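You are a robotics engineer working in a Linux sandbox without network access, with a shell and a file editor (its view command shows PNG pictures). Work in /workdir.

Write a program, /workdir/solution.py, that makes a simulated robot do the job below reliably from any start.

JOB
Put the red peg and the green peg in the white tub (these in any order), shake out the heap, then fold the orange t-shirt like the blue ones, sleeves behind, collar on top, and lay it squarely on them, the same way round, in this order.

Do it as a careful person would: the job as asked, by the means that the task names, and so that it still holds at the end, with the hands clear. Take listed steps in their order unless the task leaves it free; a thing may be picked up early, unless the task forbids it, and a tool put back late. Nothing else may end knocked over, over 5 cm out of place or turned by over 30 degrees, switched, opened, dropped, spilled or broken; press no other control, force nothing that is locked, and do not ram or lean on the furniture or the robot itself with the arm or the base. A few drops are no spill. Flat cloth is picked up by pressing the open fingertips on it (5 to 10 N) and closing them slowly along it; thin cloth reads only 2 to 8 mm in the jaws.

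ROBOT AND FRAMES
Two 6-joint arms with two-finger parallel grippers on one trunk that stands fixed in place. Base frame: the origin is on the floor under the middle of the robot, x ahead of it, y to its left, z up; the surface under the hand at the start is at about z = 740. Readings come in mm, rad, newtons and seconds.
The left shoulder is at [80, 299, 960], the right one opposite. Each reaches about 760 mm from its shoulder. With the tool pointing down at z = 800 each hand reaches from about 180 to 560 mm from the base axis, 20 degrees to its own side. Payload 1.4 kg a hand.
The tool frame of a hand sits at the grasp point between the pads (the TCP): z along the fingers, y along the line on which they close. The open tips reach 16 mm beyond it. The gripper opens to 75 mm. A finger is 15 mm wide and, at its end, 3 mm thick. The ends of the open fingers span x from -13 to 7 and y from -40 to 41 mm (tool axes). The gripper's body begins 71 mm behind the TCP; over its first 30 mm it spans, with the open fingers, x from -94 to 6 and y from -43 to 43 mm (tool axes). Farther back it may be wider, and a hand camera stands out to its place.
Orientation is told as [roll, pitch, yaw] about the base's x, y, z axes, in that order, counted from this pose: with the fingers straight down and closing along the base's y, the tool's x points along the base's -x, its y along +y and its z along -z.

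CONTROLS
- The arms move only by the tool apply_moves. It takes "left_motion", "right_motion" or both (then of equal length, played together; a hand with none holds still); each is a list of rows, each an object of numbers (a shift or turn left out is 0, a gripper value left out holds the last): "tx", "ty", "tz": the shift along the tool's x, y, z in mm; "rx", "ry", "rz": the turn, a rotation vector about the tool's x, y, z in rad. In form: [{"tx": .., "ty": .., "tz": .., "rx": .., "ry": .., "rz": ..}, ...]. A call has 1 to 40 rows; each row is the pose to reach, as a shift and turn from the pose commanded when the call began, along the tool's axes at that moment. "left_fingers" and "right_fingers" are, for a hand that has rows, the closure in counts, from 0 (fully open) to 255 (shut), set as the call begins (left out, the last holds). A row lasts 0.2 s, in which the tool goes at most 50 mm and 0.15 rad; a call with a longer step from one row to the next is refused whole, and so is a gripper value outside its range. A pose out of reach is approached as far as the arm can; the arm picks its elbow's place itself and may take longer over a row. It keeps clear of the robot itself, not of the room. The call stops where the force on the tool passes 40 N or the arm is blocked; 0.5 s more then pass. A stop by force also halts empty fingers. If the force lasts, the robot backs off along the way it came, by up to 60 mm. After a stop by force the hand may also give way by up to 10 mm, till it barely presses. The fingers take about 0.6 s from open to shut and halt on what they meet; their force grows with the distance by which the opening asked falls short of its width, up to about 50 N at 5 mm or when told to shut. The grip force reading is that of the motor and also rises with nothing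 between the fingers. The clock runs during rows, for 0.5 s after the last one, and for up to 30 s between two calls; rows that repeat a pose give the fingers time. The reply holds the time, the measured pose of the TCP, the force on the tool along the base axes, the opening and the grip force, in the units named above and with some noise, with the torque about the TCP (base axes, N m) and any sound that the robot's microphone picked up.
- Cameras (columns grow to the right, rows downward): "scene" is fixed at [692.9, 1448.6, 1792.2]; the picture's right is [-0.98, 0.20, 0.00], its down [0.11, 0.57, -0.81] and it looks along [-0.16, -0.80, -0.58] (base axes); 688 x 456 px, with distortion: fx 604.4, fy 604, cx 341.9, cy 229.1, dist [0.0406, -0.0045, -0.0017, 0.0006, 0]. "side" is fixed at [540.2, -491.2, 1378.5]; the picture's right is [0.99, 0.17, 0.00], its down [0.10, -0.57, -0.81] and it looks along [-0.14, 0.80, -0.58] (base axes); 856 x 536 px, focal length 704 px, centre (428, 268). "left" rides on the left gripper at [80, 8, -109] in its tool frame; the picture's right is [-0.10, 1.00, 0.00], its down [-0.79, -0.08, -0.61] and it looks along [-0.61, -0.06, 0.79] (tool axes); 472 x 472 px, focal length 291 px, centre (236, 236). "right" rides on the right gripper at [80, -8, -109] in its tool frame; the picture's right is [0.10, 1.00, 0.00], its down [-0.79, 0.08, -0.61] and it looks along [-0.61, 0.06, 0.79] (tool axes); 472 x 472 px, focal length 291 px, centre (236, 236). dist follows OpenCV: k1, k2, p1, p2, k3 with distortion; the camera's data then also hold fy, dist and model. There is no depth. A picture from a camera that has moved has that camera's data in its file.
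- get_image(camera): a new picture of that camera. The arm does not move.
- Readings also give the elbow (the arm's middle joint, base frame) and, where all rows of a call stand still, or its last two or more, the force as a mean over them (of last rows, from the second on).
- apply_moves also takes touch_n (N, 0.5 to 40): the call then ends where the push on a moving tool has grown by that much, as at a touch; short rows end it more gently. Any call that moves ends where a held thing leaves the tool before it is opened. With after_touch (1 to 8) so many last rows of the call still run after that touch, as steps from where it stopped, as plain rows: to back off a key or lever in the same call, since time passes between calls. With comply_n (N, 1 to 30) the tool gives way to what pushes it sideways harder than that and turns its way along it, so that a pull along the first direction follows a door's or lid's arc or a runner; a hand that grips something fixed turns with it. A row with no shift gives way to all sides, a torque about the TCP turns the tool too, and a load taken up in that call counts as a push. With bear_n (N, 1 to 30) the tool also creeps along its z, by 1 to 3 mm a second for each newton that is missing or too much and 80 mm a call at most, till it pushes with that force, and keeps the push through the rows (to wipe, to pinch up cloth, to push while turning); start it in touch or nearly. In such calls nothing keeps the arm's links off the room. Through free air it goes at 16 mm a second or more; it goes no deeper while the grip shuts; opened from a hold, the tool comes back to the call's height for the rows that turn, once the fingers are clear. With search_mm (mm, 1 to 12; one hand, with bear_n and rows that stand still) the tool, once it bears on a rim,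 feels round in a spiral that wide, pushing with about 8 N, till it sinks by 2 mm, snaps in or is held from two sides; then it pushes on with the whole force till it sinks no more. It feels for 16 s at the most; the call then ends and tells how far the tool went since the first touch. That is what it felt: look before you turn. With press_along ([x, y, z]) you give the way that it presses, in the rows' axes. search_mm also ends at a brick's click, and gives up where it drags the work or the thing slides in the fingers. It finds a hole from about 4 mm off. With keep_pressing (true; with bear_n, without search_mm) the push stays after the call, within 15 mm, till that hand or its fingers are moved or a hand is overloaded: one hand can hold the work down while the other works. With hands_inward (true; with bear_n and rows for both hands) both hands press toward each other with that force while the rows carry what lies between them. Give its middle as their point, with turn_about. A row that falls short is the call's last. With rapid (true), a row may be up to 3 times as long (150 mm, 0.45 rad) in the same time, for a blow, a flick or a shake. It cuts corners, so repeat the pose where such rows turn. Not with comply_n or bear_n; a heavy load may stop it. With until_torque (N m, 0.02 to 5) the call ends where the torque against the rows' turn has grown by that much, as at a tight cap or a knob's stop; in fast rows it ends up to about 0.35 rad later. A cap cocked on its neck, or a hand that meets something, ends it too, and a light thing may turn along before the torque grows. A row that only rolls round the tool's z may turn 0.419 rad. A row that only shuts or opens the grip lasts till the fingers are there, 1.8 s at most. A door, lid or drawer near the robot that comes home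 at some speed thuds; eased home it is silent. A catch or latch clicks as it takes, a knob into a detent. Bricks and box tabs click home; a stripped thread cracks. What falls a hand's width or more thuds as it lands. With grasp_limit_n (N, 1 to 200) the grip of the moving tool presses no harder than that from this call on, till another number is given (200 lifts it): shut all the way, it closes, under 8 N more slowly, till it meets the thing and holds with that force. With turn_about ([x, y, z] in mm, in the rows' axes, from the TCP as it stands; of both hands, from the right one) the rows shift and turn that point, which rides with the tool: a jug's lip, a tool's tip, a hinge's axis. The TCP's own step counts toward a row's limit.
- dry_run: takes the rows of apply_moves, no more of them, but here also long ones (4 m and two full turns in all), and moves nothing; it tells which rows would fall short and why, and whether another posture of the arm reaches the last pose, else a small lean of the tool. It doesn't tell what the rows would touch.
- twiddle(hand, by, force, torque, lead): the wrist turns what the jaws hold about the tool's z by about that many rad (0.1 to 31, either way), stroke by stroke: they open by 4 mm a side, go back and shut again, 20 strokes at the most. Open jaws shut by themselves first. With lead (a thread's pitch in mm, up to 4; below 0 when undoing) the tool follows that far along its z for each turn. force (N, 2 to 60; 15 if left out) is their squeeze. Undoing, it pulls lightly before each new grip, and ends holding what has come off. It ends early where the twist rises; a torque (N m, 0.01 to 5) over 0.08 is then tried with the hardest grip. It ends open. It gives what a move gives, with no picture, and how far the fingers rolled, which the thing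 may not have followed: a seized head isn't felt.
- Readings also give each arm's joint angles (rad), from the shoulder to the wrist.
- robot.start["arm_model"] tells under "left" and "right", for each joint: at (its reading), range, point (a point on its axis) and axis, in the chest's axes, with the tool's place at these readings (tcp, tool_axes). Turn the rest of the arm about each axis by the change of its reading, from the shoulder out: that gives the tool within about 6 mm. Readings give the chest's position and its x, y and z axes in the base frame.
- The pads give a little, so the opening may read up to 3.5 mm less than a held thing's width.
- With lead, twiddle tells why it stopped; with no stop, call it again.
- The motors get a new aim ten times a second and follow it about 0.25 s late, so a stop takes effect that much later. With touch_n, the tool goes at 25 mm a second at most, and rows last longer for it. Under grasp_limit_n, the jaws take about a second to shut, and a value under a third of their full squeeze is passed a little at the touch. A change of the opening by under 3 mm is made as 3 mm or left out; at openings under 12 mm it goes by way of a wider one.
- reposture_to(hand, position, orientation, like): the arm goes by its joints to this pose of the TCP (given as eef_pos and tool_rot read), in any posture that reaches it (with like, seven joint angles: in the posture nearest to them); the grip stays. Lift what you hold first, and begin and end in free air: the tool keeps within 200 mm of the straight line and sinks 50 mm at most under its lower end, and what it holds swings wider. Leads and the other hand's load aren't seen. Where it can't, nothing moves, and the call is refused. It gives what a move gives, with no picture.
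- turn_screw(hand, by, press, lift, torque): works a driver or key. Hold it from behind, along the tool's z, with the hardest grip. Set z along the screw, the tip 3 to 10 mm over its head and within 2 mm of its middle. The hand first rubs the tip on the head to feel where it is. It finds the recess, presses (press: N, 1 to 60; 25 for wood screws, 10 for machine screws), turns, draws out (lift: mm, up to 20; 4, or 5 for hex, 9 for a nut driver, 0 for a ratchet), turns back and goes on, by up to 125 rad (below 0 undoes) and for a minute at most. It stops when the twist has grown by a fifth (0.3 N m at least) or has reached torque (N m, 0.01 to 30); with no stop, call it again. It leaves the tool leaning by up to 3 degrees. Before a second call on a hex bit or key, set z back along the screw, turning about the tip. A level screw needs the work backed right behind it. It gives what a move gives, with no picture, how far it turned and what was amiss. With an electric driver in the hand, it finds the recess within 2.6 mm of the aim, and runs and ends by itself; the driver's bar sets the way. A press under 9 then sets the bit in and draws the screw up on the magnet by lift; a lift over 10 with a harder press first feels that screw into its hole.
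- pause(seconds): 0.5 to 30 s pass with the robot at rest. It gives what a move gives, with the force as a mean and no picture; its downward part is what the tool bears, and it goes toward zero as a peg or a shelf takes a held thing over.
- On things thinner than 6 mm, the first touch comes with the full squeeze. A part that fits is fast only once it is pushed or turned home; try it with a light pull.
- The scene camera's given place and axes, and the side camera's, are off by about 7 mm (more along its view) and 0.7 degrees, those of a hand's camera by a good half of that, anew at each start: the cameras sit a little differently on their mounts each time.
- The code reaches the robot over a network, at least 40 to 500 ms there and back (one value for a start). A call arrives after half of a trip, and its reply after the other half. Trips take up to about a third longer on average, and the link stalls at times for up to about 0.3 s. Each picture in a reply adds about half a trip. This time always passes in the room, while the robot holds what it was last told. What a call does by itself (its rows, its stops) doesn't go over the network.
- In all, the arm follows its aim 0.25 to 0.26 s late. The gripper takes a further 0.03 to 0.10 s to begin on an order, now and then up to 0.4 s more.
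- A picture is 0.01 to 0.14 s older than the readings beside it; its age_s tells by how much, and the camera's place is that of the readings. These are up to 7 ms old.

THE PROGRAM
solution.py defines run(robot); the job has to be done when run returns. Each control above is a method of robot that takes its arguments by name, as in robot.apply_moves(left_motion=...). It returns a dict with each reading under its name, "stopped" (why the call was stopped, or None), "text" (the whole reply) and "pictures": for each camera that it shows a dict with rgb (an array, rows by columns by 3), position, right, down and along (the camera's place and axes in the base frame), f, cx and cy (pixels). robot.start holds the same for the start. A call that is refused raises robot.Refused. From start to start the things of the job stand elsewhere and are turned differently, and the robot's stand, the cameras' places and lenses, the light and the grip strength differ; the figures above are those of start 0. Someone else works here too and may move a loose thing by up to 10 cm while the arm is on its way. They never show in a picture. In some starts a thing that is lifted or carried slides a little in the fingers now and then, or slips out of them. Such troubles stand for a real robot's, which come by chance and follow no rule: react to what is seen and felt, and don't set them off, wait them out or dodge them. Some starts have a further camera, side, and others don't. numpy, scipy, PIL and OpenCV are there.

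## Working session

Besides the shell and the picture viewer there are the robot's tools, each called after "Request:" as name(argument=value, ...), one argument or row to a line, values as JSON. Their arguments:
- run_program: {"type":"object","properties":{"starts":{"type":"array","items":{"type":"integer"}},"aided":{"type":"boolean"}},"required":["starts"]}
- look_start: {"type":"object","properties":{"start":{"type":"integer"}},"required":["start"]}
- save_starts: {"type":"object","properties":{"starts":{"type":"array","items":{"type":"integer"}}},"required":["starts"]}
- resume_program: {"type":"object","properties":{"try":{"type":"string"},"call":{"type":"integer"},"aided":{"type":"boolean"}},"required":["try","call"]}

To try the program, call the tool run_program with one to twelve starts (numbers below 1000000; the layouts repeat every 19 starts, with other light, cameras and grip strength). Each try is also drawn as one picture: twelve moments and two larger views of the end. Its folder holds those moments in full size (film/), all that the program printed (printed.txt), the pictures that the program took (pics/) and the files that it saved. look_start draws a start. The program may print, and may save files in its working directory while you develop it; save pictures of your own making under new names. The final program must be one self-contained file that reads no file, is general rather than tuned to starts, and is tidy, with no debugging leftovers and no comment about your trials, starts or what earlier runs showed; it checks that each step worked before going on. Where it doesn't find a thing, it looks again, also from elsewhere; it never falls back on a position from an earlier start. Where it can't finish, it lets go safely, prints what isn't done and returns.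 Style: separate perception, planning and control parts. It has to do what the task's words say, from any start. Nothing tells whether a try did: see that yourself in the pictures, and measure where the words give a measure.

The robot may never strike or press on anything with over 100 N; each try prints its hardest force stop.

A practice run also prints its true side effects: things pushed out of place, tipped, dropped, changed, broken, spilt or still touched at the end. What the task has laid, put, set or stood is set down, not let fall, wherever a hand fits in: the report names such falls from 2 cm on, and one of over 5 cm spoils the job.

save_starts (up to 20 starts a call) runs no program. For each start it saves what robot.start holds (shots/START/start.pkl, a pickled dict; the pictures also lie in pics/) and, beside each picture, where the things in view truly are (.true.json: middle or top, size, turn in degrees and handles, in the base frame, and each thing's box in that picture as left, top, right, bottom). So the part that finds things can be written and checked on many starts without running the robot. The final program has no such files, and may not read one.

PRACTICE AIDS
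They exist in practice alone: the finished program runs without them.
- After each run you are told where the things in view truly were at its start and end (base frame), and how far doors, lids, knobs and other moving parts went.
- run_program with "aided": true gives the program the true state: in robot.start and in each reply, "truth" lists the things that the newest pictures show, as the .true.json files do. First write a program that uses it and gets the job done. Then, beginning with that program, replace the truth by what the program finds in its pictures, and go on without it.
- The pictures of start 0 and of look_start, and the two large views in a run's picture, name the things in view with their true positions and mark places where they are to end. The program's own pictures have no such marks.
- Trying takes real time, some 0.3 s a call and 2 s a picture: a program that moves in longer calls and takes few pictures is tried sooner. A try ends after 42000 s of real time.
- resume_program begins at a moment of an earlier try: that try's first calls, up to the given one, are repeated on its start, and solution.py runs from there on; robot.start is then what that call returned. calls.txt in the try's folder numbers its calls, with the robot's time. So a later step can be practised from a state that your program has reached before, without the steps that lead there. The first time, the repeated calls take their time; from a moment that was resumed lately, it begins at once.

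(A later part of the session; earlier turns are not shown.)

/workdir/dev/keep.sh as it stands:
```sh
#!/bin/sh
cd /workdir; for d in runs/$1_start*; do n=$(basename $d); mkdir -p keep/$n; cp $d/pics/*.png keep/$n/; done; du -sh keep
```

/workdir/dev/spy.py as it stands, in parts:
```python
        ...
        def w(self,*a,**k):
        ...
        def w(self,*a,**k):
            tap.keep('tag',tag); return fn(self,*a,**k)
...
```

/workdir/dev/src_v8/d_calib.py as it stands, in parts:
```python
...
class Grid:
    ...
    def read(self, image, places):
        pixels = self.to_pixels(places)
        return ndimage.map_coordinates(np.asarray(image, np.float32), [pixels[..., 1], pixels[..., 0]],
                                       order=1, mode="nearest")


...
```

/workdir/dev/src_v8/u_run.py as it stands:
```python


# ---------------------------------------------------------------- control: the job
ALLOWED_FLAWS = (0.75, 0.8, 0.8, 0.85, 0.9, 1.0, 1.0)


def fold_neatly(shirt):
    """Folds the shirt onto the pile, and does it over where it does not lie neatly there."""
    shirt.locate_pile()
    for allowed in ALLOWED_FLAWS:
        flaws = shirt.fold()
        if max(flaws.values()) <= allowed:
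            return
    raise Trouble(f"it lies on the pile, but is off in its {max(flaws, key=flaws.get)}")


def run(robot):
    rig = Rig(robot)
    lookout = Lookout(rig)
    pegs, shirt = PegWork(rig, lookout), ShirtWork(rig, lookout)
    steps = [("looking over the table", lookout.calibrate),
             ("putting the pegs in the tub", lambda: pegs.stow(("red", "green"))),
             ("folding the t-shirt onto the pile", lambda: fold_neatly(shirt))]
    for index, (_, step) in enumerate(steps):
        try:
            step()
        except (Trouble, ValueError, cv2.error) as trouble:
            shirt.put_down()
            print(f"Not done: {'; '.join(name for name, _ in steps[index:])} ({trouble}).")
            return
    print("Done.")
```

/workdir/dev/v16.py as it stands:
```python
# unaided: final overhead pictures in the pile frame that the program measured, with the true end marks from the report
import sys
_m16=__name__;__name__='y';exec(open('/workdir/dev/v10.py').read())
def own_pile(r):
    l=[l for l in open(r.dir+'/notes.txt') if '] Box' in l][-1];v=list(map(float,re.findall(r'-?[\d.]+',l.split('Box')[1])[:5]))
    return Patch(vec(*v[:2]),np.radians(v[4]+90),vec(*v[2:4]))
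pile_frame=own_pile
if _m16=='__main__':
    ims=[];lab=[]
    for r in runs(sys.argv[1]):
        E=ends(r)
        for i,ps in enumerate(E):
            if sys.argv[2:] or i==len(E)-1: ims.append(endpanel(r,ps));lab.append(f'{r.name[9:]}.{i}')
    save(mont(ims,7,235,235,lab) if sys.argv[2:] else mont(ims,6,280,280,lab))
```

```bash
cd /workdir && dev/keep.sh 042; cp -r src dev/src_v9; for d in runs/042_*; do echo $d $(python3 -c "
import re,sys;print(''.join(w[0] if w!='stack' else 'K ' for w in re.findall(r'\] (tuck_sides|lay_again|shake_out|stack) ',open('$d/notes.txt').read())))"); grep -E "END|TROUBLE|STOP|REFUSED" $d/notes.txt | cut -c1-130; done; python3 dev/v16.py 042
```

```text
1.4G	keep
runs/042_start139 sltlsslllltK sllltK slllllltllltK
[87 181s 22m] STOP stopped in row 10 (right hand): the held thing left the tool; the commanded pose is now the measured one
[87 181s 22m] TROUBLE lay stopped in row 10 (right hand): the held thing left the tool; the commanded pose is now the measured one
[99 208s 28m] TROUBLE pinch the cloth is not between the fingers 75.0 0.0
[177 455s 65m] END e0.55 s0.73 o0.40 c0.73 m1.80 f0.43 h0.20
[252 673s 97m] END e0.61 s0.83 o0.41 c0.95 m0.66 f0.74 h0.46
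[380 1046s 132m] END e0.50 s0.38 o0.50 c0.82 m0.72 f0.40 h0.14
runs/042_start141 sltK
[106 247s 36m] END e0.47 s0.64 o0.25 c0.61 m0.78 f0.37 h0.50
runs/042_start142 sslllltK slllltllltK
[58 93s 4m] TROUBLE pinch the cloth is not between the fingers 0.0 75.0
[138 347s 51m] END e0.43 s0.71 o0.24 c0.95 m1.62 f0.93 h0.85
[248 690s 99m] END e0.40 s0.33 o0.27 c0.57 m0.30 f0.39 h0.52
runs/042_start146 slllllllslllltK
[87 152s 19m] TROUBLE pinch the cloth is not between the fingers 2.5 0.0
[119 233s 34m] STOP stopped in row 10 (left hand): the held thing left the tool; the commanded pose is now the measured one
[119 233s 34m] TROUBLE lay stopped in row 10 (left hand): the held thing left the tool; the commanded pose is now the measured one
[202 462s 67m] END e0.28 s0.15 o0.33 c0.76 m0.00 f0.43 h0.61
runs/042_start147 sllllltlllllllltK
[212 498s 68m] END e0.44 s0.56 o0.35 c0.60 m0.78 f0.36 h0.37
runs/042_start149 slllltK
[69 114s 13m] TROUBLE pinch the cloth is not between the fingers 0.0 3.1
[127 277s 43m] END e0.31 s0.28 o0.43 c0.63 m0.12 f0.41 h0.37
runs/042_start150 sllltK slllltK
[125 282s 47m] END e0.49 s0.60 o0.65 c1.03 m0.24 f0.36 h0.68
[203 497s 81m] END e0.52 s0.25 o0.28 c0.55 m0.66 f0.40 h0.34
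runs/042_start153 slltK
[112 262s 37m] END e0.54 s0.36 o0.42 c0.67 m0.42 f0.39 h0.43
runs/042_start154 slllllllllltK ssllltK slltllllltK slltK
[180 400s 60m] END e0.62 s1.10 o0.55 c0.91 m0.42 f0.37 h0.48
[192 424s 66m] STOP stopped in row 9 (right hand): the held thing left the tool; the commanded pose is now the measured one
[192 424s 66m] TROUBLE lay stopped in row 9 (right hand): the held thing left the tool; the commanded pose is now the measured one
[267 622s 97m] END e0.92 s0.78 o0.38 c1.13 m0.36 f0.37 h0.32
[379 914s 125m] END e0.63 s0.22 o0.35 c0.86 m0.18 f0.37 h0.64
[441 1075s 141m] END e0.24 s0.25 o0.20 c0.56 m0.00 f0.38 h0.72
runs/042_start159 slllltK
[70 126s 12m] TROUBLE pinch the cloth is not between the fingers 0.0 2.3
[130 314s 44m] END e0.31 s0.16 o0.32 c0.58 m0.60 f0.40 h0.37
runs/042_start163 sltK sllltK sssllllltK sllllltlllllllllllsltK
[108 232s 36m] END e0.63 s1.23 o0.58 c1.02 m0.12 f0.37 h0.44
[178 428s 67m] END e0.41 s0.65 o0.67 c0.86 m0.42 f0.37 h0.45
[190 454s 74m] STOP stopped in row 9 (right hand): the held thing left the tool; the commanded pose is now the measured one
[190 454s 74m] TROUBLE lay stopped in row 9 (right hand): the held thing left the tool; the commanded pose is now the measured one
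[301 756s 111m] END e0.82 s0.61 o0.37 c0.65 m0.36 f0.38 h0.47
[505 1323s 155m] END e0.62 s0.18 o0.24 c0.71 m0.06 f0.36 h0.46
runs/042_start164 sltK sllllltlllltllllllllllltK
[110 220s 32m] END e0.27 s0.30 o0.27 c0.48 m0.96 f0.40 h0.58
[336 848s 113m] END e0.62 s0.12 o0.30 c0.71 m0.12 f0.48 h0.65
```

View /workdir/view/a.png

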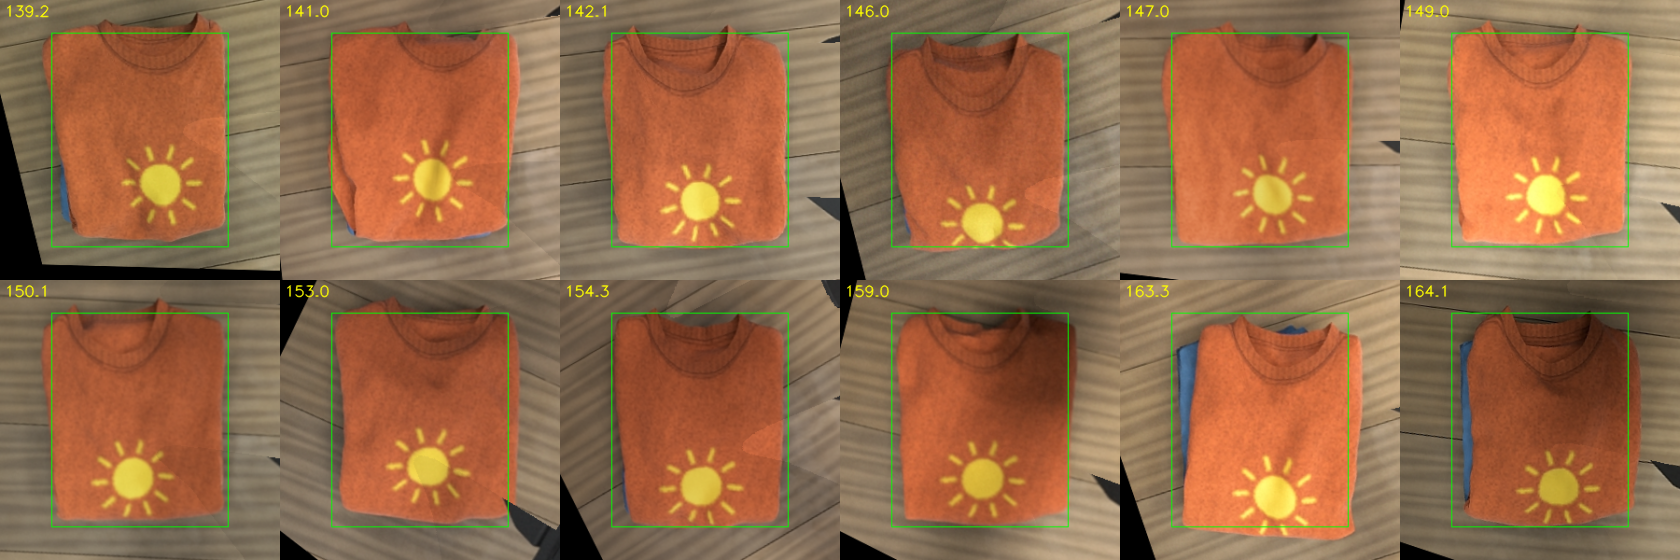

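```bash
cd /workdir && ls && wc -l src/*.py && ls runs | tail -15 && cat dev/build.sh dev/keep.sh
```

```text
__pycache__
dev
keep
pics
runs
shots
solution.py
src
start0
view
    56 src/a_head.py
    93 src/b_kin.py
   108 src/c_view.py
   289 src/d_calib.py
    48 src/e_things.py
   133 src/f_cloth.py
   191 src/g_shirt.py
   246 src/m_paths.py
   221 src/n_moves.py
   166 src/r_rig.py
   185 src/s_job.py
   287 src/t_shirt.py
    35 src/u_run.py
  2058 total
041_start145
041_start148
041_start151
042_start139
042_start141
042_start142
042_start146
042_start147
042_start149
042_start150
042_start153
042_start154
042_start159
042_start163
042_start164
#!/bin/sh
cd /workdir; cat src/*.py dev/tap.py "$@" > solution.py; python3 -m py_compile solution.py
#!/bin/sh
cd /workdir; for d in runs/$1_start*; do n=$(basename $d); mkdir -p keep/$n; cp $d/pics/*.png keep/$n/; done; du -sh keep
```

```bash
cd /workdir && cat src/t_shirt.py
```

```text
# ---------------------------------------------------------------- control: the t-shirt
TAUT = 3.5


class ClothHands:
    """Pinches cloth up and lets it go."""

    HOVER, CREEP_FROM, CREEP = 75.0, 20.0, 55.0
    EMPTY = 1.0

    def __init__(self, rig):
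        self.rig = rig

    def pinch(self, steps, opening=PINCH_OPENING, newtons=6.0):
        """Pinches in the first of the postures."""
        rig = self.rig
        rig.settle()
        down = part_of(steps, 0, 1)
        near = all(np.linalg.norm(rig.aimed_tip(hand) - rig.models[hand].pose(q)[0]) < 40 for hand, q in down.items())
        path = rig.path().wait(2) if near else rig.path().travel(rig.backed_off(down, self.HOVER))
        path.through(rig.backed_off(down, self.CREEP_FROM), 150, ease=False).through(down, self.CREEP, ease=False)
        rig.play(path.press(down, newtons / 2, 1).press(down, newtons, 1), dict.fromkeys(down, opening))
        path = rig.path().press(down, newtons + 0.5, 4).through(rig.backed_off(down, 15), GENTLE)
        rig.play(path, dict.fromkeys(down, 0))
        self.check_hold(down)

    def pinch_all_layers(self, steps):
        """Pinches with both hands, and harder again where the jaws read too thin for the layers underneath."""
        thin = HANDS
        for opening, newtons in ((56, 8.5), (58, 11), (62, 13)):
            self.pinch({hand: steps[hand] for hand in thin}, opening, newtons)
            widths = {hand: self.rig.width(hand) for hand in HANDS}
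            thin = [hand for hand in HANDS if widths[hand] < max(3.9, 0.66 * min(widths[OTHER[hand]], 8))]
            if not thin:
                break

    def pat(self, hand, goals):
        """Presses the open fingertips on the cloth at each goal in reach, which flattens it and sets its folds."""
        rig = self.rig
        path = rig.path()
        for q in rig.plan({hand: [goal for goal in goals if rig.reaches(hand, goal)] or goals})[hand]:
            down = {hand: q[None]}
            up = rig.backed_off(down, 64)
            path.travel(up).through(down, GENTLE, ease=False).wait(1).through(up, STEADY)
        rig.play(path.travel({hand: [OVERVIEW]}), {hand: FULL_OPENING})
        rig.settle()

    def holds(self, hand):
        return self.EMPTY < self.rig.width(hand) < 32

    def check_hold(self, hands):
        if not all(self.holds(hand) for hand in hands):
            raise Trouble("the cloth is not between the fingers")

    def release(self, hands, shift=(0, 0), opening=PINCH_OPENING):
        """Opens the fingers, takes them up and away, and returns to where the cameras see the table."""
        rig = self.rig
        path = rig.path().wait(2).through(rig.shifted({hand: vec(*shift, 12) for hand in hands}), GENTLE, ease=False)
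        path.through(rig.backed_off({hand: path.rows[hand][-1:] for hand in hands}, 60), STEADY, ease=False)
        rig.play(path.travel({hand: [OVERVIEW] for hand in hands}), dict.fromkeys(hands, opening))
        rig.settle(hands)

    def let_go(self, hands):
        """Releases wherever the hands have come to stand, going on from there after each stop."""
        rig = self.rig
        for some in (hands, *([hand] for hand in hands), hands):
            busy = [hand for hand in some if self.holds(hand) or np.abs(rig.aim[hand] - OVERVIEW).max() > 0.05]
            with contextlib.suppress(Trouble):
                if busy:
                    rig.grip(dict.fromkeys(busy, PINCH_OPENING))
                    self.release(busy)

    def spanned(self, steps):
        """The postures, set as much farther apart or closer together as the taut cloth has let the hands go."""
        rig = self.rig
        span, aimed = (np.linalg.norm(tip("left") - tip("right")) for tip in (rig.tip, rig.aimed_tip))
        tips = {hand: rig.models[hand].pose(q)[0] for hand, q in steps.items()}
        stretch = (tips["left"] - tips["right"]) * (span / aimed - 1) / 2
        return {hand: rig.path().bent(hand, q, tips[hand] + SIDE[hand] * stretch) for hand, q in steps.items()}

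    @staticmethod
    def shake(path, steps):
        """Goes up through the first two postures, then jerks between the second and the third."""
        path.through(part_of(steps, 0, 2), 380).pull(TAUT * (len(steps) == 2))
        for index in (2, 1, 2, 1):
            path.through(part_of(steps, index, index + 1), 2000, ease=False)
        return path


class ShirtWork:
    """Opens the heap out, folds it, and lays it on the pile. Each step is chosen by how the shirt is seen to lie."""

    INSETS = PINCH_INSET + 13.0 * np.arange(5)
    MOST_STEPS, MOST_MISSES, MOST_LAYS = 130, 6, 11

    def __init__(self, rig, lookout):
        self.rig, self.lookout = rig, lookout
        self.hands, self.shapes = ClothHands(rig), FoldedShapes()
        self.pile, self.lane = None, 0.0
        self.strip_heading, self.misses = None, 0
        self.steps_left, self.lays_left, self.guesses_left = self.MOST_STEPS, 0, 0

    def locate_pile(self):
        """Finds the pile, and the lane beside it in which the shirt is spread."""
        self.pile, _ = self.lookout.search(find_pile, "blue pile", "right", 500, self.pile and self.pile.middle)
        self.rig.things["pile"] = (self.pile.middle, 155)
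        self.lane = np.clip(self.pile.corners()[:, 1].max() + 255, -40, 50)

    def survey(self):
        """The shirt as it lies, seen from further places where the usual ones do not show all of it."""
        views, cloth = self.lookout.overview(OPEN), None
        further = [("right", self.pile.middle), ("left", vec(480, 330)), ("right", vec(600, -150)),
                   ("right", vec(330, -380))]
        while True:
            with contextlib.suppress(Trouble):
                cloth = Cloth(views, z=TABLE_Z + (5 if self.strip_heading is None else 11))
            if cloth and (cloth.outline_seen > 0.9 or not further):
                return cloth
            if not further:
                raise Trouble("the orange t-shirt was not found")
            views.append(self.lookout.look_at(*further.pop(0), 450))

    def fold(self):
        """Works on the shirt until it lies on the pile. Returns its flaws there."""
        self.strip_heading, self.lays_left = None, 0
        while self.steps_left:
            self.steps_left -= 1
            try:
                stacked = self.advance(self.survey())
                self.misses = 0
                if stacked:
                    return self.inspect()
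            except Trouble:
                self.put_down()
                self.misses += 1
                if self.misses > self.MOST_MISSES:
                    raise
        raise Trouble("the t-shirt did not come to lie flat")

    def advance(self, cloth):
        """Does the next step. Returns whether that was the last one."""
        heading, self.strip_heading = self.strip_heading, None
        strip = heading is not None and self.misses < 3 and neat_strip(cloth, heading)
        if strip:
            self.strip_heading = heading
            self.hands.pat("left" if np.sin(heading) > 0 else "right", crease_goals(strip))
            self.stack(strip)
            self.hands.pat("right", smoothing_goals(self.pile))
            return True
        layout = self.shapes.fit(cloth)
        frame = self.misses < 2 and open_frame(cloth, layout)
        if frame:
            self.strip_heading, self.lays_left = self.tuck_sides(cloth, frame), self.MOST_LAYS
            with contextlib.suppress(Trouble):
                self.locate_pile()
        elif self.is_opening(cloth, layout) and self.lay_again(cloth, layout):
            self.lays_left, self.guesses_left = self.lays_left - 1, 2 if layout.is_known else self.guesses_left - 1
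        else:
            self.shake_out(cloth)
            self.lays_left, self.guesses_left = self.MOST_LAYS, 2
        return False

    def is_opening(self, cloth, layout):
        """Whether laying the shirt once more promises more than shaking it out anew."""
        return self.lays_left > 0 and cloth.area > 42e3 and (layout.is_known or self.guesses_left > 0)

    def in_turn(self, choices):
        """The choices, beginning with a later one after each miss."""
        first = self.misses % max(len(choices), 1)
        return choices[first:] + choices[:first]

    def reachable(self, hand, tip, least):
        """A pinch as near to a corner as the hand can get."""
        goals = [pinch_goal(tip, inset) for inset in self.INSETS if inset >= least]
        return next((goal for goal in goals if self.rig.try_plan({hand: [goal]})[0]), goals[-1])

    def shake_out(self, cloth):
        """One hand lifts the shirt by a corner and shakes it; the other then takes what hung lowest."""
        rig = self.rig
        for goal in self.in_turn(first_holds(cloth, self.pile)):
            steps, _ = min((rig.try_plan({hand: [goal]}) for hand in HANDS), key=lambda planned: planned[1])
            if steps:
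                break
        else:
            raise Trouble("the t-shirt is out of reach")
        self.hands.pinch(steps)
        (holder,) = steps
        steps = rig.plan({holder: trail_goals(holder, goal.point[:2], self.lane)})
        path = self.hands.shake(rig.path(), steps)
        rig.play(path.through(part_of(steps, 3, 4), 330).through(part_of(steps, 4), 330))
        self.hands.check_hold([holder])
        taker, held = OTHER[holder], rig.tip(holder)[:2]
        tip = Cloth([rig.look(taker)]).farthest_from(held + (0, 150 * SIDE[holder]))
        if self.pile.outside(tip.middle) < 25:
            raise Trouble("the t-shirt's end lies against the pile")
        self.hands.pinch(rig.plan({taker: [pinch_goal(tip, PINCH_INSET - 4)]}))
        grips = {hand: Grip(Spot(rig.tip(hand)[:2], rig.jaw(hand)), None) for hand in HANDS}
        spread = Spread(grips, self.lane)
        self.lay(rig.plan({hand: spread.lifting(hand) + spread.laying(hand) for hand in HANDS}, holding=True))

    def lay_again(self, cloth, layout):
        """Takes the shirt by better holds and lays it anew. Returns whether any were in reach."""
        choices = self.in_turn(grip_choices(cloth, layout, self.pile)[:6])
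        for grips, inset in itertools.product(choices, self.INSETS[min(self.misses, 1):4]):
            spread = Spread(grips, self.lane)
            steps, _ = self.rig.try_plan({hand: [self.reachable(hand, grips[hand].tip, inset)]
                                          + spread.lifting(hand) + spread.laying(hand) for hand in HANDS})
            if steps:
                self.hands.pinch(steps)
                self.lay(part_of(steps, 1))
                return True
        return False

    def lay(self, steps):
        rig = self.rig
        rig.play(self.hands.shake(rig.path(), steps))
        self.hands.check_hold(HANDS)
        steps = self.hands.spanned(part_of(steps, 3))
        path = rig.path().pull(TAUT).through(part_of(steps, 0, 1), 350).through(part_of(steps, 1), 330)
        rig.play(path.pull(TAUT).wait(1).pull(0))
        self.hands.release(HANDS, (-12, 0))

    def tuck_sides(self, cloth, frame):
        """Folds both sides behind. Returns the heading of the collar, which then points slantwise away."""
        rig = self.rig
        for strip in strip_frames(near_side(frame), self.pile):
            steps, _ = rig.try_plan(tuck_goals(cloth, frame, strip))
            if steps and rig.try_plan(middle_goals(Frame(strip.place((0, 18)), strip.angle), 60))[0]:
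                break
        else:
            raise Trouble("the fold line is out of reach")
        self.hands.pinch(steps, opening=40)
        rig.play(rig.path().through(part_of(steps, 1, 2), 200).pull(TAUT))
        self.hands.check_hold(HANDS)
        steps = self.hands.spanned(part_of(steps, 2))
        path = rig.path().pull(TAUT).through(part_of(steps, 0, 2), 150).wait(1).pull(TAUT)
        rig.play(path.through(part_of(steps, 2), 130).pull(TAUT / 2).wait(1).pull(0))
        self.hands.release(HANDS, 12 * near_side(frame) * strip.axes[:, 0], 24)
        return strip.collar_heading

    def stack(self, strip):
        rig = self.rig
        line = Frame(strip.place((0, UPPER_HALF - strip.size[1] / 2)), strip.angle)
        for half in strip.size[0] / 2 - vec(26, 22, 18, 14):
            if rig.try_plan(middle_goals(line, half))[0]:
                break
        else:
            raise Trouble("the hands have no room side by side")
        for ease in range(0, 70, 4):
            carry = Carry(line, half, self.pile, ease)
            steps = all(rig.reaches("left", goal) for goal in carry.goals["left"]) and rig.try_plan(carry.goals)[0]
            if steps:
                break
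        else:
            raise Trouble("the pile is out of reach")
        self.hands.pinch_all_layers(steps)
        rig.play(rig.path().through(part_of(steps, 1, 2), 130))
        rig.play(rig.path().through(part_of(steps, 2, 4), 150))
        self.hands.check_hold(HANDS)
        path = rig.path().wait(3)
        for index, rows in ((4, 2), (5, 1), (6, 1)):
            path.through(part_of(steps, index, index + 1), GENTLE, ease=False, rows=rows * (carry.swing > 0))
        rig.play(path.through(part_of(steps, 7), GENTLE))
        self.hands.release(HANDS, -12 * toward(self.pile.collar_heading), 28)

    def inspect(self):
        hump = packet_top(self.lookout.look_across("left", self.pile.middle, PILE_Z + 48), self.pile) - PILE_Z - 30
        shut, view = self.lookout.look_down("right", self.pile.place((0, -15)))
        flaws = packet_flaws(Cloth([shut, view], z=PILE_Z + 11), self.pile)
        blue = view.on_level(pixels_of(shrink(view.colours().blue & ~view.hidden, 3)), PILE_Z)[:, :2]
        beside = self.pile.outside(blue)
        return {**flaws, "hump": hump / 20, "place": ((beside > 25) & (beside < 120)).sum() / 600}

    def put_down(self):
        """After a mishap, one hand takes what it still holds to the middle of the table, and both let go."""
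        rig = self.rig
        lifting = [hand for hand in HANDS if self.hands.holds(hand) and rig.tip(hand)[2] > TABLE_Z + 55]
        with contextlib.suppress(Trouble):
            rig.settle()
            for hand in lifting[-1:]:
                self.hands.let_go([OTHER[hand]])
                steps = rig.plan({hand: put_down_goals(hand, self.lane)})
                path = rig.path().through(rig.shifted({hand: max(TABLE_Z + 300 - rig.tip(hand)[2], 0) * UP}), STEADY)
                rig.play(path.travel(steps, STEADY).through(part_of(steps, 1), STEADY))
        self.hands.let_go(HANDS)
```

```bash
cd /workdir && cat src/a_head.py src/m_paths.py src/u_run.py
```

```text
"""Puts two pegs in a tub, then shakes out a t-shirt, folds it and lays it on a pile of folded ones.

The parts, in order: arm geometry, perception (from the hand cameras), planning (postures, paths and the ways in which
the shirt is moved) and control. Lengths are in mm and angles in rad; places are (x, y) and points (x, y, z) in the base
frame.
"""
import collections
import contextlib
import functools
import itertools
import re

import cv2
import numpy as np
from scipy import ndimage, optimize
from scipy.spatial.transform import Rotation

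HANDS = ("left", "right")
SIDE = {"left": 1.0, "right": -1.0}
OTHER = {"left": "right", "right": "left"}
UP = np.array([0.0, 0.0, 1.0])
TOOL_DOWN = np.diag([-1.0, 1.0, -1.0])
Spot = collections.namedtuple("Spot", "middle heading")


def vec(*values):
    return np.array(values, float)


def unit(v):
    return np.asarray(v, float) / (np.linalg.norm(v) + 1e-12)


def turn(rotvec):
    return cv2.Rodrigues(np.asarray(rotvec, float))[0]


def rotvec_of(matrix):
    return Rotation.from_matrix(matrix).as_rotvec()


def wrap(angle):
    return (angle + np.pi) % (2 * np.pi) - np.pi


def heading_of(v):
    return np.arctan2(v[1], v[0])


def toward(heading):
    return vec(np.cos(heading), np.sin(heading))


def blend(at, marks, rows):
    """Rows interpolated between those given at the marks."""
    return np.stack([np.interp(at, marks, column) for column in np.transpose(rows)], -1)


# ---------------------------------------------------------------- planning: postures and paths
KEEP_OUT = np.array([[[-100, -442, 780], [217, 442, 920]], [[-100, -45, 858], [45, 45, 2000]],
                     [[880, -2000, 0], [2000, 2000, 2500]], [[-2000, -2000, 0], [2000, -668, 2500]],
                     [[550, -2000, 1480], [2000, 2000, 2500]]], float)
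HAND_CORNERS = np.array([[x, side * y, z] for x, y, z in ((-94, 43, -71), (-15, 62, -55), (108, 25, -98))
                         for side in (-1, 1)], float)
ARM_GAP, THING_HEIGHT = 8.0, 45.0
LEANS = np.radians(np.arange(-60.0, 106.0, 7.5))
ROW_TIME, ROW_SHIFT, ROW_TURN, RAPID_LOAD = 0.2, 49.0, 0.147, 2.75
QUICK, STEADY, GENTLE = 450.0, 250.0, 110.0


class Trouble(Exception):
    """A step could not be planned or did not go as planned."""


class Goal:
    """A place for the fingertips or, with an offset (tool axes), for that point of the hand.

    The jaws close along the heading jaw, within slack. The fingers point by tilt toward that heading, within sway, and
    had best lean about it by lean. The hand is then rolled about that heading and twisted about its fingers.
    Care is how much it matters that the joints keep off their stops."""

    def __init__(self, point, jaw, slack=0.0, tilt=0.0, sway=0.0, lean=0.0, roll=0.0, twist=0.0,
                 offset=(0, 0, 0), care=1.0):
        self.point, self.offset, self.lean, self.roll, self.twist = vec(*point), vec(*offset), lean, roll, twist
        self.jaw, self.slack, self.tilt, self.sway, self.care = jaw, slack, tilt, sway, care


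def room_gap(hand, q):
    """The least distance from the arm to the trunk, the walls and the shelf."""
    centres, radii = hull_spheres(hand, q)
    centres = centres[..., 4:, None, :]
    outside = np.maximum(np.maximum(KEEP_OUT[:, 0] - centres, centres - KEEP_OUT[:, 1]), 0)
    return (np.linalg.norm(outside, axis=-1).min(-1) - radii[4:]).min(-1)


def floor_gap(model, q, things=()):
    """The least height of the gripper's body and camera over the table, or over things (middle, radius) on it."""
    tip, axes = model.pose(q)
    corners = tip[..., None, :] + (HAND_CORNERS - TIP) @ np.swapaxes(axes, -1, -2)
    heights = corners[..., 2] - TABLE_Z
    for middle, radius in things:
        heights = heights - THING_HEIGHT * (np.linalg.norm(corners[..., :2] - middle, axis=-1) < radius)
    return heights.min(-1)


def natural_jaw(hand, point):
    return heading_of(vec(*point[:2]) - BASE[hand][:2]) + np.pi / 2


def spread_over(limit, step):
    return np.linspace(-limit, limit, 2 * int(np.ceil(limit / step)) + 1)


def postures(model, goal, flip, things):
    """Postures that reach a goal, with costs that favour upright ones with room around them."""
    choices = np.meshgrid(spread_over(goal.slack, 0.2), LEANS, spread_over(goal.sway, 0.25))
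    slack, lean, sway = (values.ravel() for values in choices)
    axes = attitude(goal.jaw + flip + slack, lean, goal.tilt * np.cos(flip) + sway)
    axes = turn(-goal.roll * vec(*toward(goal.jaw), 0)) @ axes @ rot(2, -goal.twist)
    q = model.joints(goal.point - axes @ goal.offset, axes)
    room = joint_room(q)
    cost = 2 * slack ** 2 + 0.6 * (lean - goal.lean * np.cos(flip)) ** 2 + 1.5 * sway ** 2
    cost += goal.care * (8 * np.maximum(0.12 - room, 0) ** 2 + 0.5 * np.maximum(0.75 - q[:, 2], 0) ** 2)
    q, cost = q[room > 0.025], cost[room > 0.025]
    gap = np.minimum(room_gap(model.hand, q), room_gap(model.hand, q + model.offsets))
    gap = np.minimum(gap, floor_gap(model, q, things) - 6)
    cost += (np.maximum(16 - gap, 0) / 25) ** 2
    return q[gap > 3], cost[gap > 3]


def true_gap(models, left, right):
    """The gap between the arms, as they read and as they truly stand."""
    return np.minimum(arm_gap(left, right), arm_gap(left + models["left"].offsets, right + models["right"].offsets))


def best_pair(models, choices, before):
    """The cheapest pair of postures in which, and on the way to which, the arms stay clear of each other."""
    kept = {}
    for hand, (q, cost) in choices.items():
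        if before is not None:
            changes = (q - before[hand])[:, 3:]
            untwisted = np.abs(changes[:, 2]) < 2.0
            q, cost = q[untwisted], (cost + 0.25 * (changes ** 2).sum(1))[untwisted]
        order = np.argsort(cost)[:130]
        kept[hand] = q[order], cost[order]
    (left, left_cost), (right, right_cost) = kept["left"], kept["right"]
    total = left_cost[:, None] + right_cost
    for some in np.split(np.argsort(total, axis=None), [12, 200, 1000, 3000, 6000])[:5]:
        i, j = np.divmod(some, max(len(right), 1))
        clear = np.flatnonzero(arm_gap(left[i], right[j]) > ARM_GAP)[:150]
        for share in (1.0,) if before is None else (1.0, 0.67, 0.33):
            pair = [q if before is None else before[hand] + share * (q - before[hand])
                    for hand, q in zip(HANDS, (left[i[clear]], right[j[clear]]))]
            in_room = np.minimum(room_gap("left", pair[0]), room_gap("right", pair[1])) > -2
            clear = clear[in_room & (true_gap(models, *pair) > ARM_GAP * (1 if share == 1 else 0.4))]
        if len(clear):
            return {"left": left[i[clear[0]]], "right": right[j[clear[0]]]}, total.flat[some[clear[0]]]
    return None, np.inf


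def plan(models, start, goals, holding=False, things=()):
    """Postures for each hand's goals, and their cost. Either jaw may lead, unless the hands are holding."""
    flips = {hand: (0.0, np.pi) for hand in goals}
    for hand in goals if holding else ():
        flips[hand] = (np.pi * (models[hand].pose(start[hand])[1][:2, 1] @ toward(goals[hand][0].jaw) < 0),)
    known = functools.cache(lambda hand, index, flip: postures(models[hand], goals[hand][index], flip, things))
    count = min(len(own) for own in goals.values())
    best, least = None, np.inf
    for choice in itertools.product(*flips.values()):
        pairs, total = [start if holding else None], 0.0
        while len(pairs) <= count and total < least:
            choices = {hand: (start[hand][None], np.zeros(1)) for hand in HANDS}
            choices.update({hand: known(hand, len(pairs) - 1, flip) for hand, flip in zip(flips, choice)})
            pair, cost = best_pair(models, choices, pairs[-1])
            pairs, total = pairs + [pair], total + cost / count
        if total < least:
            best, least = {hand: np.array([pair[hand] for pair in pairs[1:]]) for hand in goals}, total
    return best, least


def part_of(steps, start, stop=None):
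    return {hand: q[start:stop] for hand, q in steps.items()}


def row_load(hand, q):
    """The longest step between rows, as a share of what a plain row may take."""
    tcp, axes = forward(hand, q)
    turns = rotvec_of(np.swapaxes(axes[:-1], -1, -2) @ axes[1:])
    return max(np.linalg.norm(np.diff(tcp, axis=0), axis=1).max() / ROW_SHIFT,
               np.linalg.norm(turns, axis=1).max() / ROW_TURN)


class Path:
    """Joint angles of both arms, row by row, and the rows in which the hands press down or pull apart."""

    def __init__(self, models, start):
        self.models = models
        self.rows = {hand: np.array([start[hand]]) for hand in HANDS}
        self.presses = {hand: {} for hand in HANDS}
        self.pulls = {0: 0.0}

    def through(self, steps, speed, straight=True, ease=True, rows=0):
        """Goes on through the postures, at a speed or in so many rows; with straight, along the lines between them."""
        count = max(len(q) for q in steps.values())
        keys = {hand: np.vstack([q[-1], steps.get(hand, [q[-1]] * count)]) for hand, q in self.rows.items()}
        tips = {hand: self.models[hand].pose(q)[0] for hand, q in keys.items()}
        legs = np.max([np.maximum(np.linalg.norm(np.diff(tips[hand], axis=0), axis=1),
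                                  speed / 1.8 * np.abs(np.diff(keys[hand], axis=0)).max(1)) for hand in HANDS], 0)
        marks = np.r_[0, np.cumsum(legs + 1e-3)]
        for number in itertools.count(rows or int(np.ceil(marks[-1] / speed / ROW_TIME))):
            time = np.linspace(0, 1, number + 1)
            way = marks[-1] * (time - ease * 0.1 * np.sin(2 * np.pi * time))
            added = {hand: blend(way, marks, keys[hand]) for hand in HANDS}
            if straight:
                added = self.straightened(added, {hand: blend(way, marks, tips[hand]) for hand in steps})
            if number > 80 or all(row_load(hand, q) < RAPID_LOAD for hand, q in added.items()):
                self.rows = {hand: np.vstack([self.rows[hand], q[1:]]) for hand, q in added.items()}
                return self

    def straightened(self, rows, tips):
        """Rows with the fingertips at the given points, save for giving way to the trunk and to each other."""
        for _ in range(3):
            rows = {**rows, **{hand: self.bent(hand, rows[hand], points) for hand, points in tips.items()}}
            crowding = np.maximum(2 - true_gap(self.models, rows["left"], rows["right"]), 0)
            nearness = {hand: np.maximum(1 - room_gap(hand, rows[hand]), 0) for hand in tips}
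            if not crowding.any() and not np.any(list(nearness.values())):
                break
            wrists = {hand: links(hand, q)[0][3] for hand, q in rows.items()}
            for hand in tips:
                apart = (wrists[hand] - wrists[OTHER[hand]]) * (1, 1, 0)
                tips[hand] += 0.6 * crowding[:, None] * apart / np.linalg.norm(apart, axis=1, keepdims=True)
                tips[hand][:, 0] += nearness[hand]
        return rows

    def bent(self, hand, q, tips):
        """The postures, changed a little so that the fingertips are at the given points."""
        ease = vec(1, 1, 1, 0.3, 0.3, 0)
        low, high = np.minimum(JOINT_LOW + 0.02, q.min(0)), np.maximum(JOINT_HIGH - 0.02, q.max(0))
        for _ in range(5):
            slopes = self.models[hand].slopes(q) * ease[:, None]
            miss = tips - self.models[hand].pose(q)[0]
            pull = np.linalg.solve(np.swapaxes(slopes, 1, 2) @ slopes + 300 * np.eye(3), miss[..., None])
            q = np.clip(q + ease * (slopes @ pull)[..., 0], low, high)
        return q

    def wait(self, number):
        self.rows = {hand: np.vstack([rows] + [rows[-1]] * number) for hand, rows in self.rows.items()}
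        return self

    def press(self, hands, newtons, number):
        """Stays in place and presses. The push grows a little, as still rows would wait for the fingers."""
        for hand in hands:
            self.presses[hand].update({len(self.rows[hand]) + i: newtons + 0.1 * (i + 1) for i in range(number)})
        return self.wait(number)

    def pull(self, newtons):
        """The hands pull apart with this force by the present row."""
        self.pulls[len(self.rows["left"]) - 1] = newtons
        return self

    def force(self, hand, index):
        here, there = (self.models[name].pose(self.rows[name][index])[0] for name in (hand, OTHER[hand]))
        pull = np.interp(index, list(self.pulls), list(self.pulls.values()))
        return pull * unit(here - there) - self.presses[hand].get(index, 0.0) * UP

    def crowding(self, way):
        """How much nearer than wanted a way (stops, hands, joints) comes to the room, the table or the other arm."""
        rows = np.vstack([np.linspace(a, b, 16) for a, b in itertools.pairwise(way)])
        gaps = [(true_gap(self.models, rows[:, 0], rows[:, 1]), 12)]
        for index, (hand, model) in enumerate(self.models.items()):
            q = rows[:, index]
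            gaps += [(room_gap(hand, q), 10), (np.minimum(model.pose(q)[0][:, 2] - TABLE_Z, floor_gap(model, q)), 60)]
        return sum(max(min(wanted, gap[0] - 2, gap[-1] - 2) - gap.min(), 0) for gap, wanted in gaps)

    @staticmethod
    def ways(here, there):
        """The direct way, one arm after the other, and then ever wider detours."""
        moving = np.abs(there - here).max(1, keepdims=True) > 1e-6
        yield np.array([here, there])
        yield np.array([here, [here[0], there[1]], there])
        yield np.array([here, [there[0], here[1]], there])
        chance = np.random.default_rng(0)
        for width in np.linspace(0.3, 1.5, 150):
            stops = here + np.sort(chance.random((2, 2, 1)), axis=0) * (there - here)
            detour = chance.normal((-0.1, -0.1, -0.15, 0, 0, 0), (0.15, 0.15, 0.2, 0.2, 0.25, 0.3), (2, 6))
            stops = np.where(moving, np.clip(stops + width * detour, JOINT_LOW + 0.03, JOINT_HIGH - 0.03), stops)
            yield np.array([here, *stops, there])

    def travel(self, steps, speed=QUICK):
        """Goes to the first of the postures through free air, by the first way that is clear."""
        here = np.array([self.rows[hand][-1] for hand in HANDS])
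        there = np.array([steps[hand][0] if hand in steps else self.rows[hand][-1] for hand in HANDS])
        best, least = None, 10.0
        for way in self.ways(here, there):
            crowding = self.crowding(way)
            if crowding < least:
                best, least = way, crowding
            if least == 0:
                break
        if best is None:
            raise Trouble("no clear way for the arms")
        return self.through({hand: best[1:, HANDS.index(hand)] for hand in steps}, speed, straight=False)


# ---------------------------------------------------------------- control: the job
ALLOWED_FLAWS = (0.78, 0.8, 0.82, 0.85, 0.9, 0.95, 1.0, 1.0, 1.0)
STEPS_FOR_A_FOLD = 40


def fold_neatly(shirt):
    """Folds the shirt onto the pile, and does it over unless it lies there neatly, at first with a margin to spare."""
    shirt.locate_pile()
    for allowed in ALLOWED_FLAWS:
        flaws = shirt.fold()
        last = shirt.steps_left < STEPS_FOR_A_FOLD
        if max(flaws.values()) <= (1.0 if last else allowed):
            return
        if last:
            break
    raise Trouble(f"it lies on the pile, but is off in its {max(flaws, key=flaws.get)}")


def run(robot):
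    rig = Rig(robot)
    lookout = Lookout(rig)
    pegs, shirt = PegWork(rig, lookout), ShirtWork(rig, lookout)
    steps = [("looking over the table", lookout.calibrate),
             ("putting the pegs in the tub", lambda: pegs.stow(("red", "green"))),
             ("folding the t-shirt onto the pile", lambda: fold_neatly(shirt))]
    for index, (_, step) in enumerate(steps):
        try:
            step()
        except (Trouble, ValueError, cv2.error) as trouble:
            shirt.put_down()
            print(f"Not done: {'; '.join(name for name, _ in steps[index:])} ({trouble}).")
            return
    print("Done.")
```

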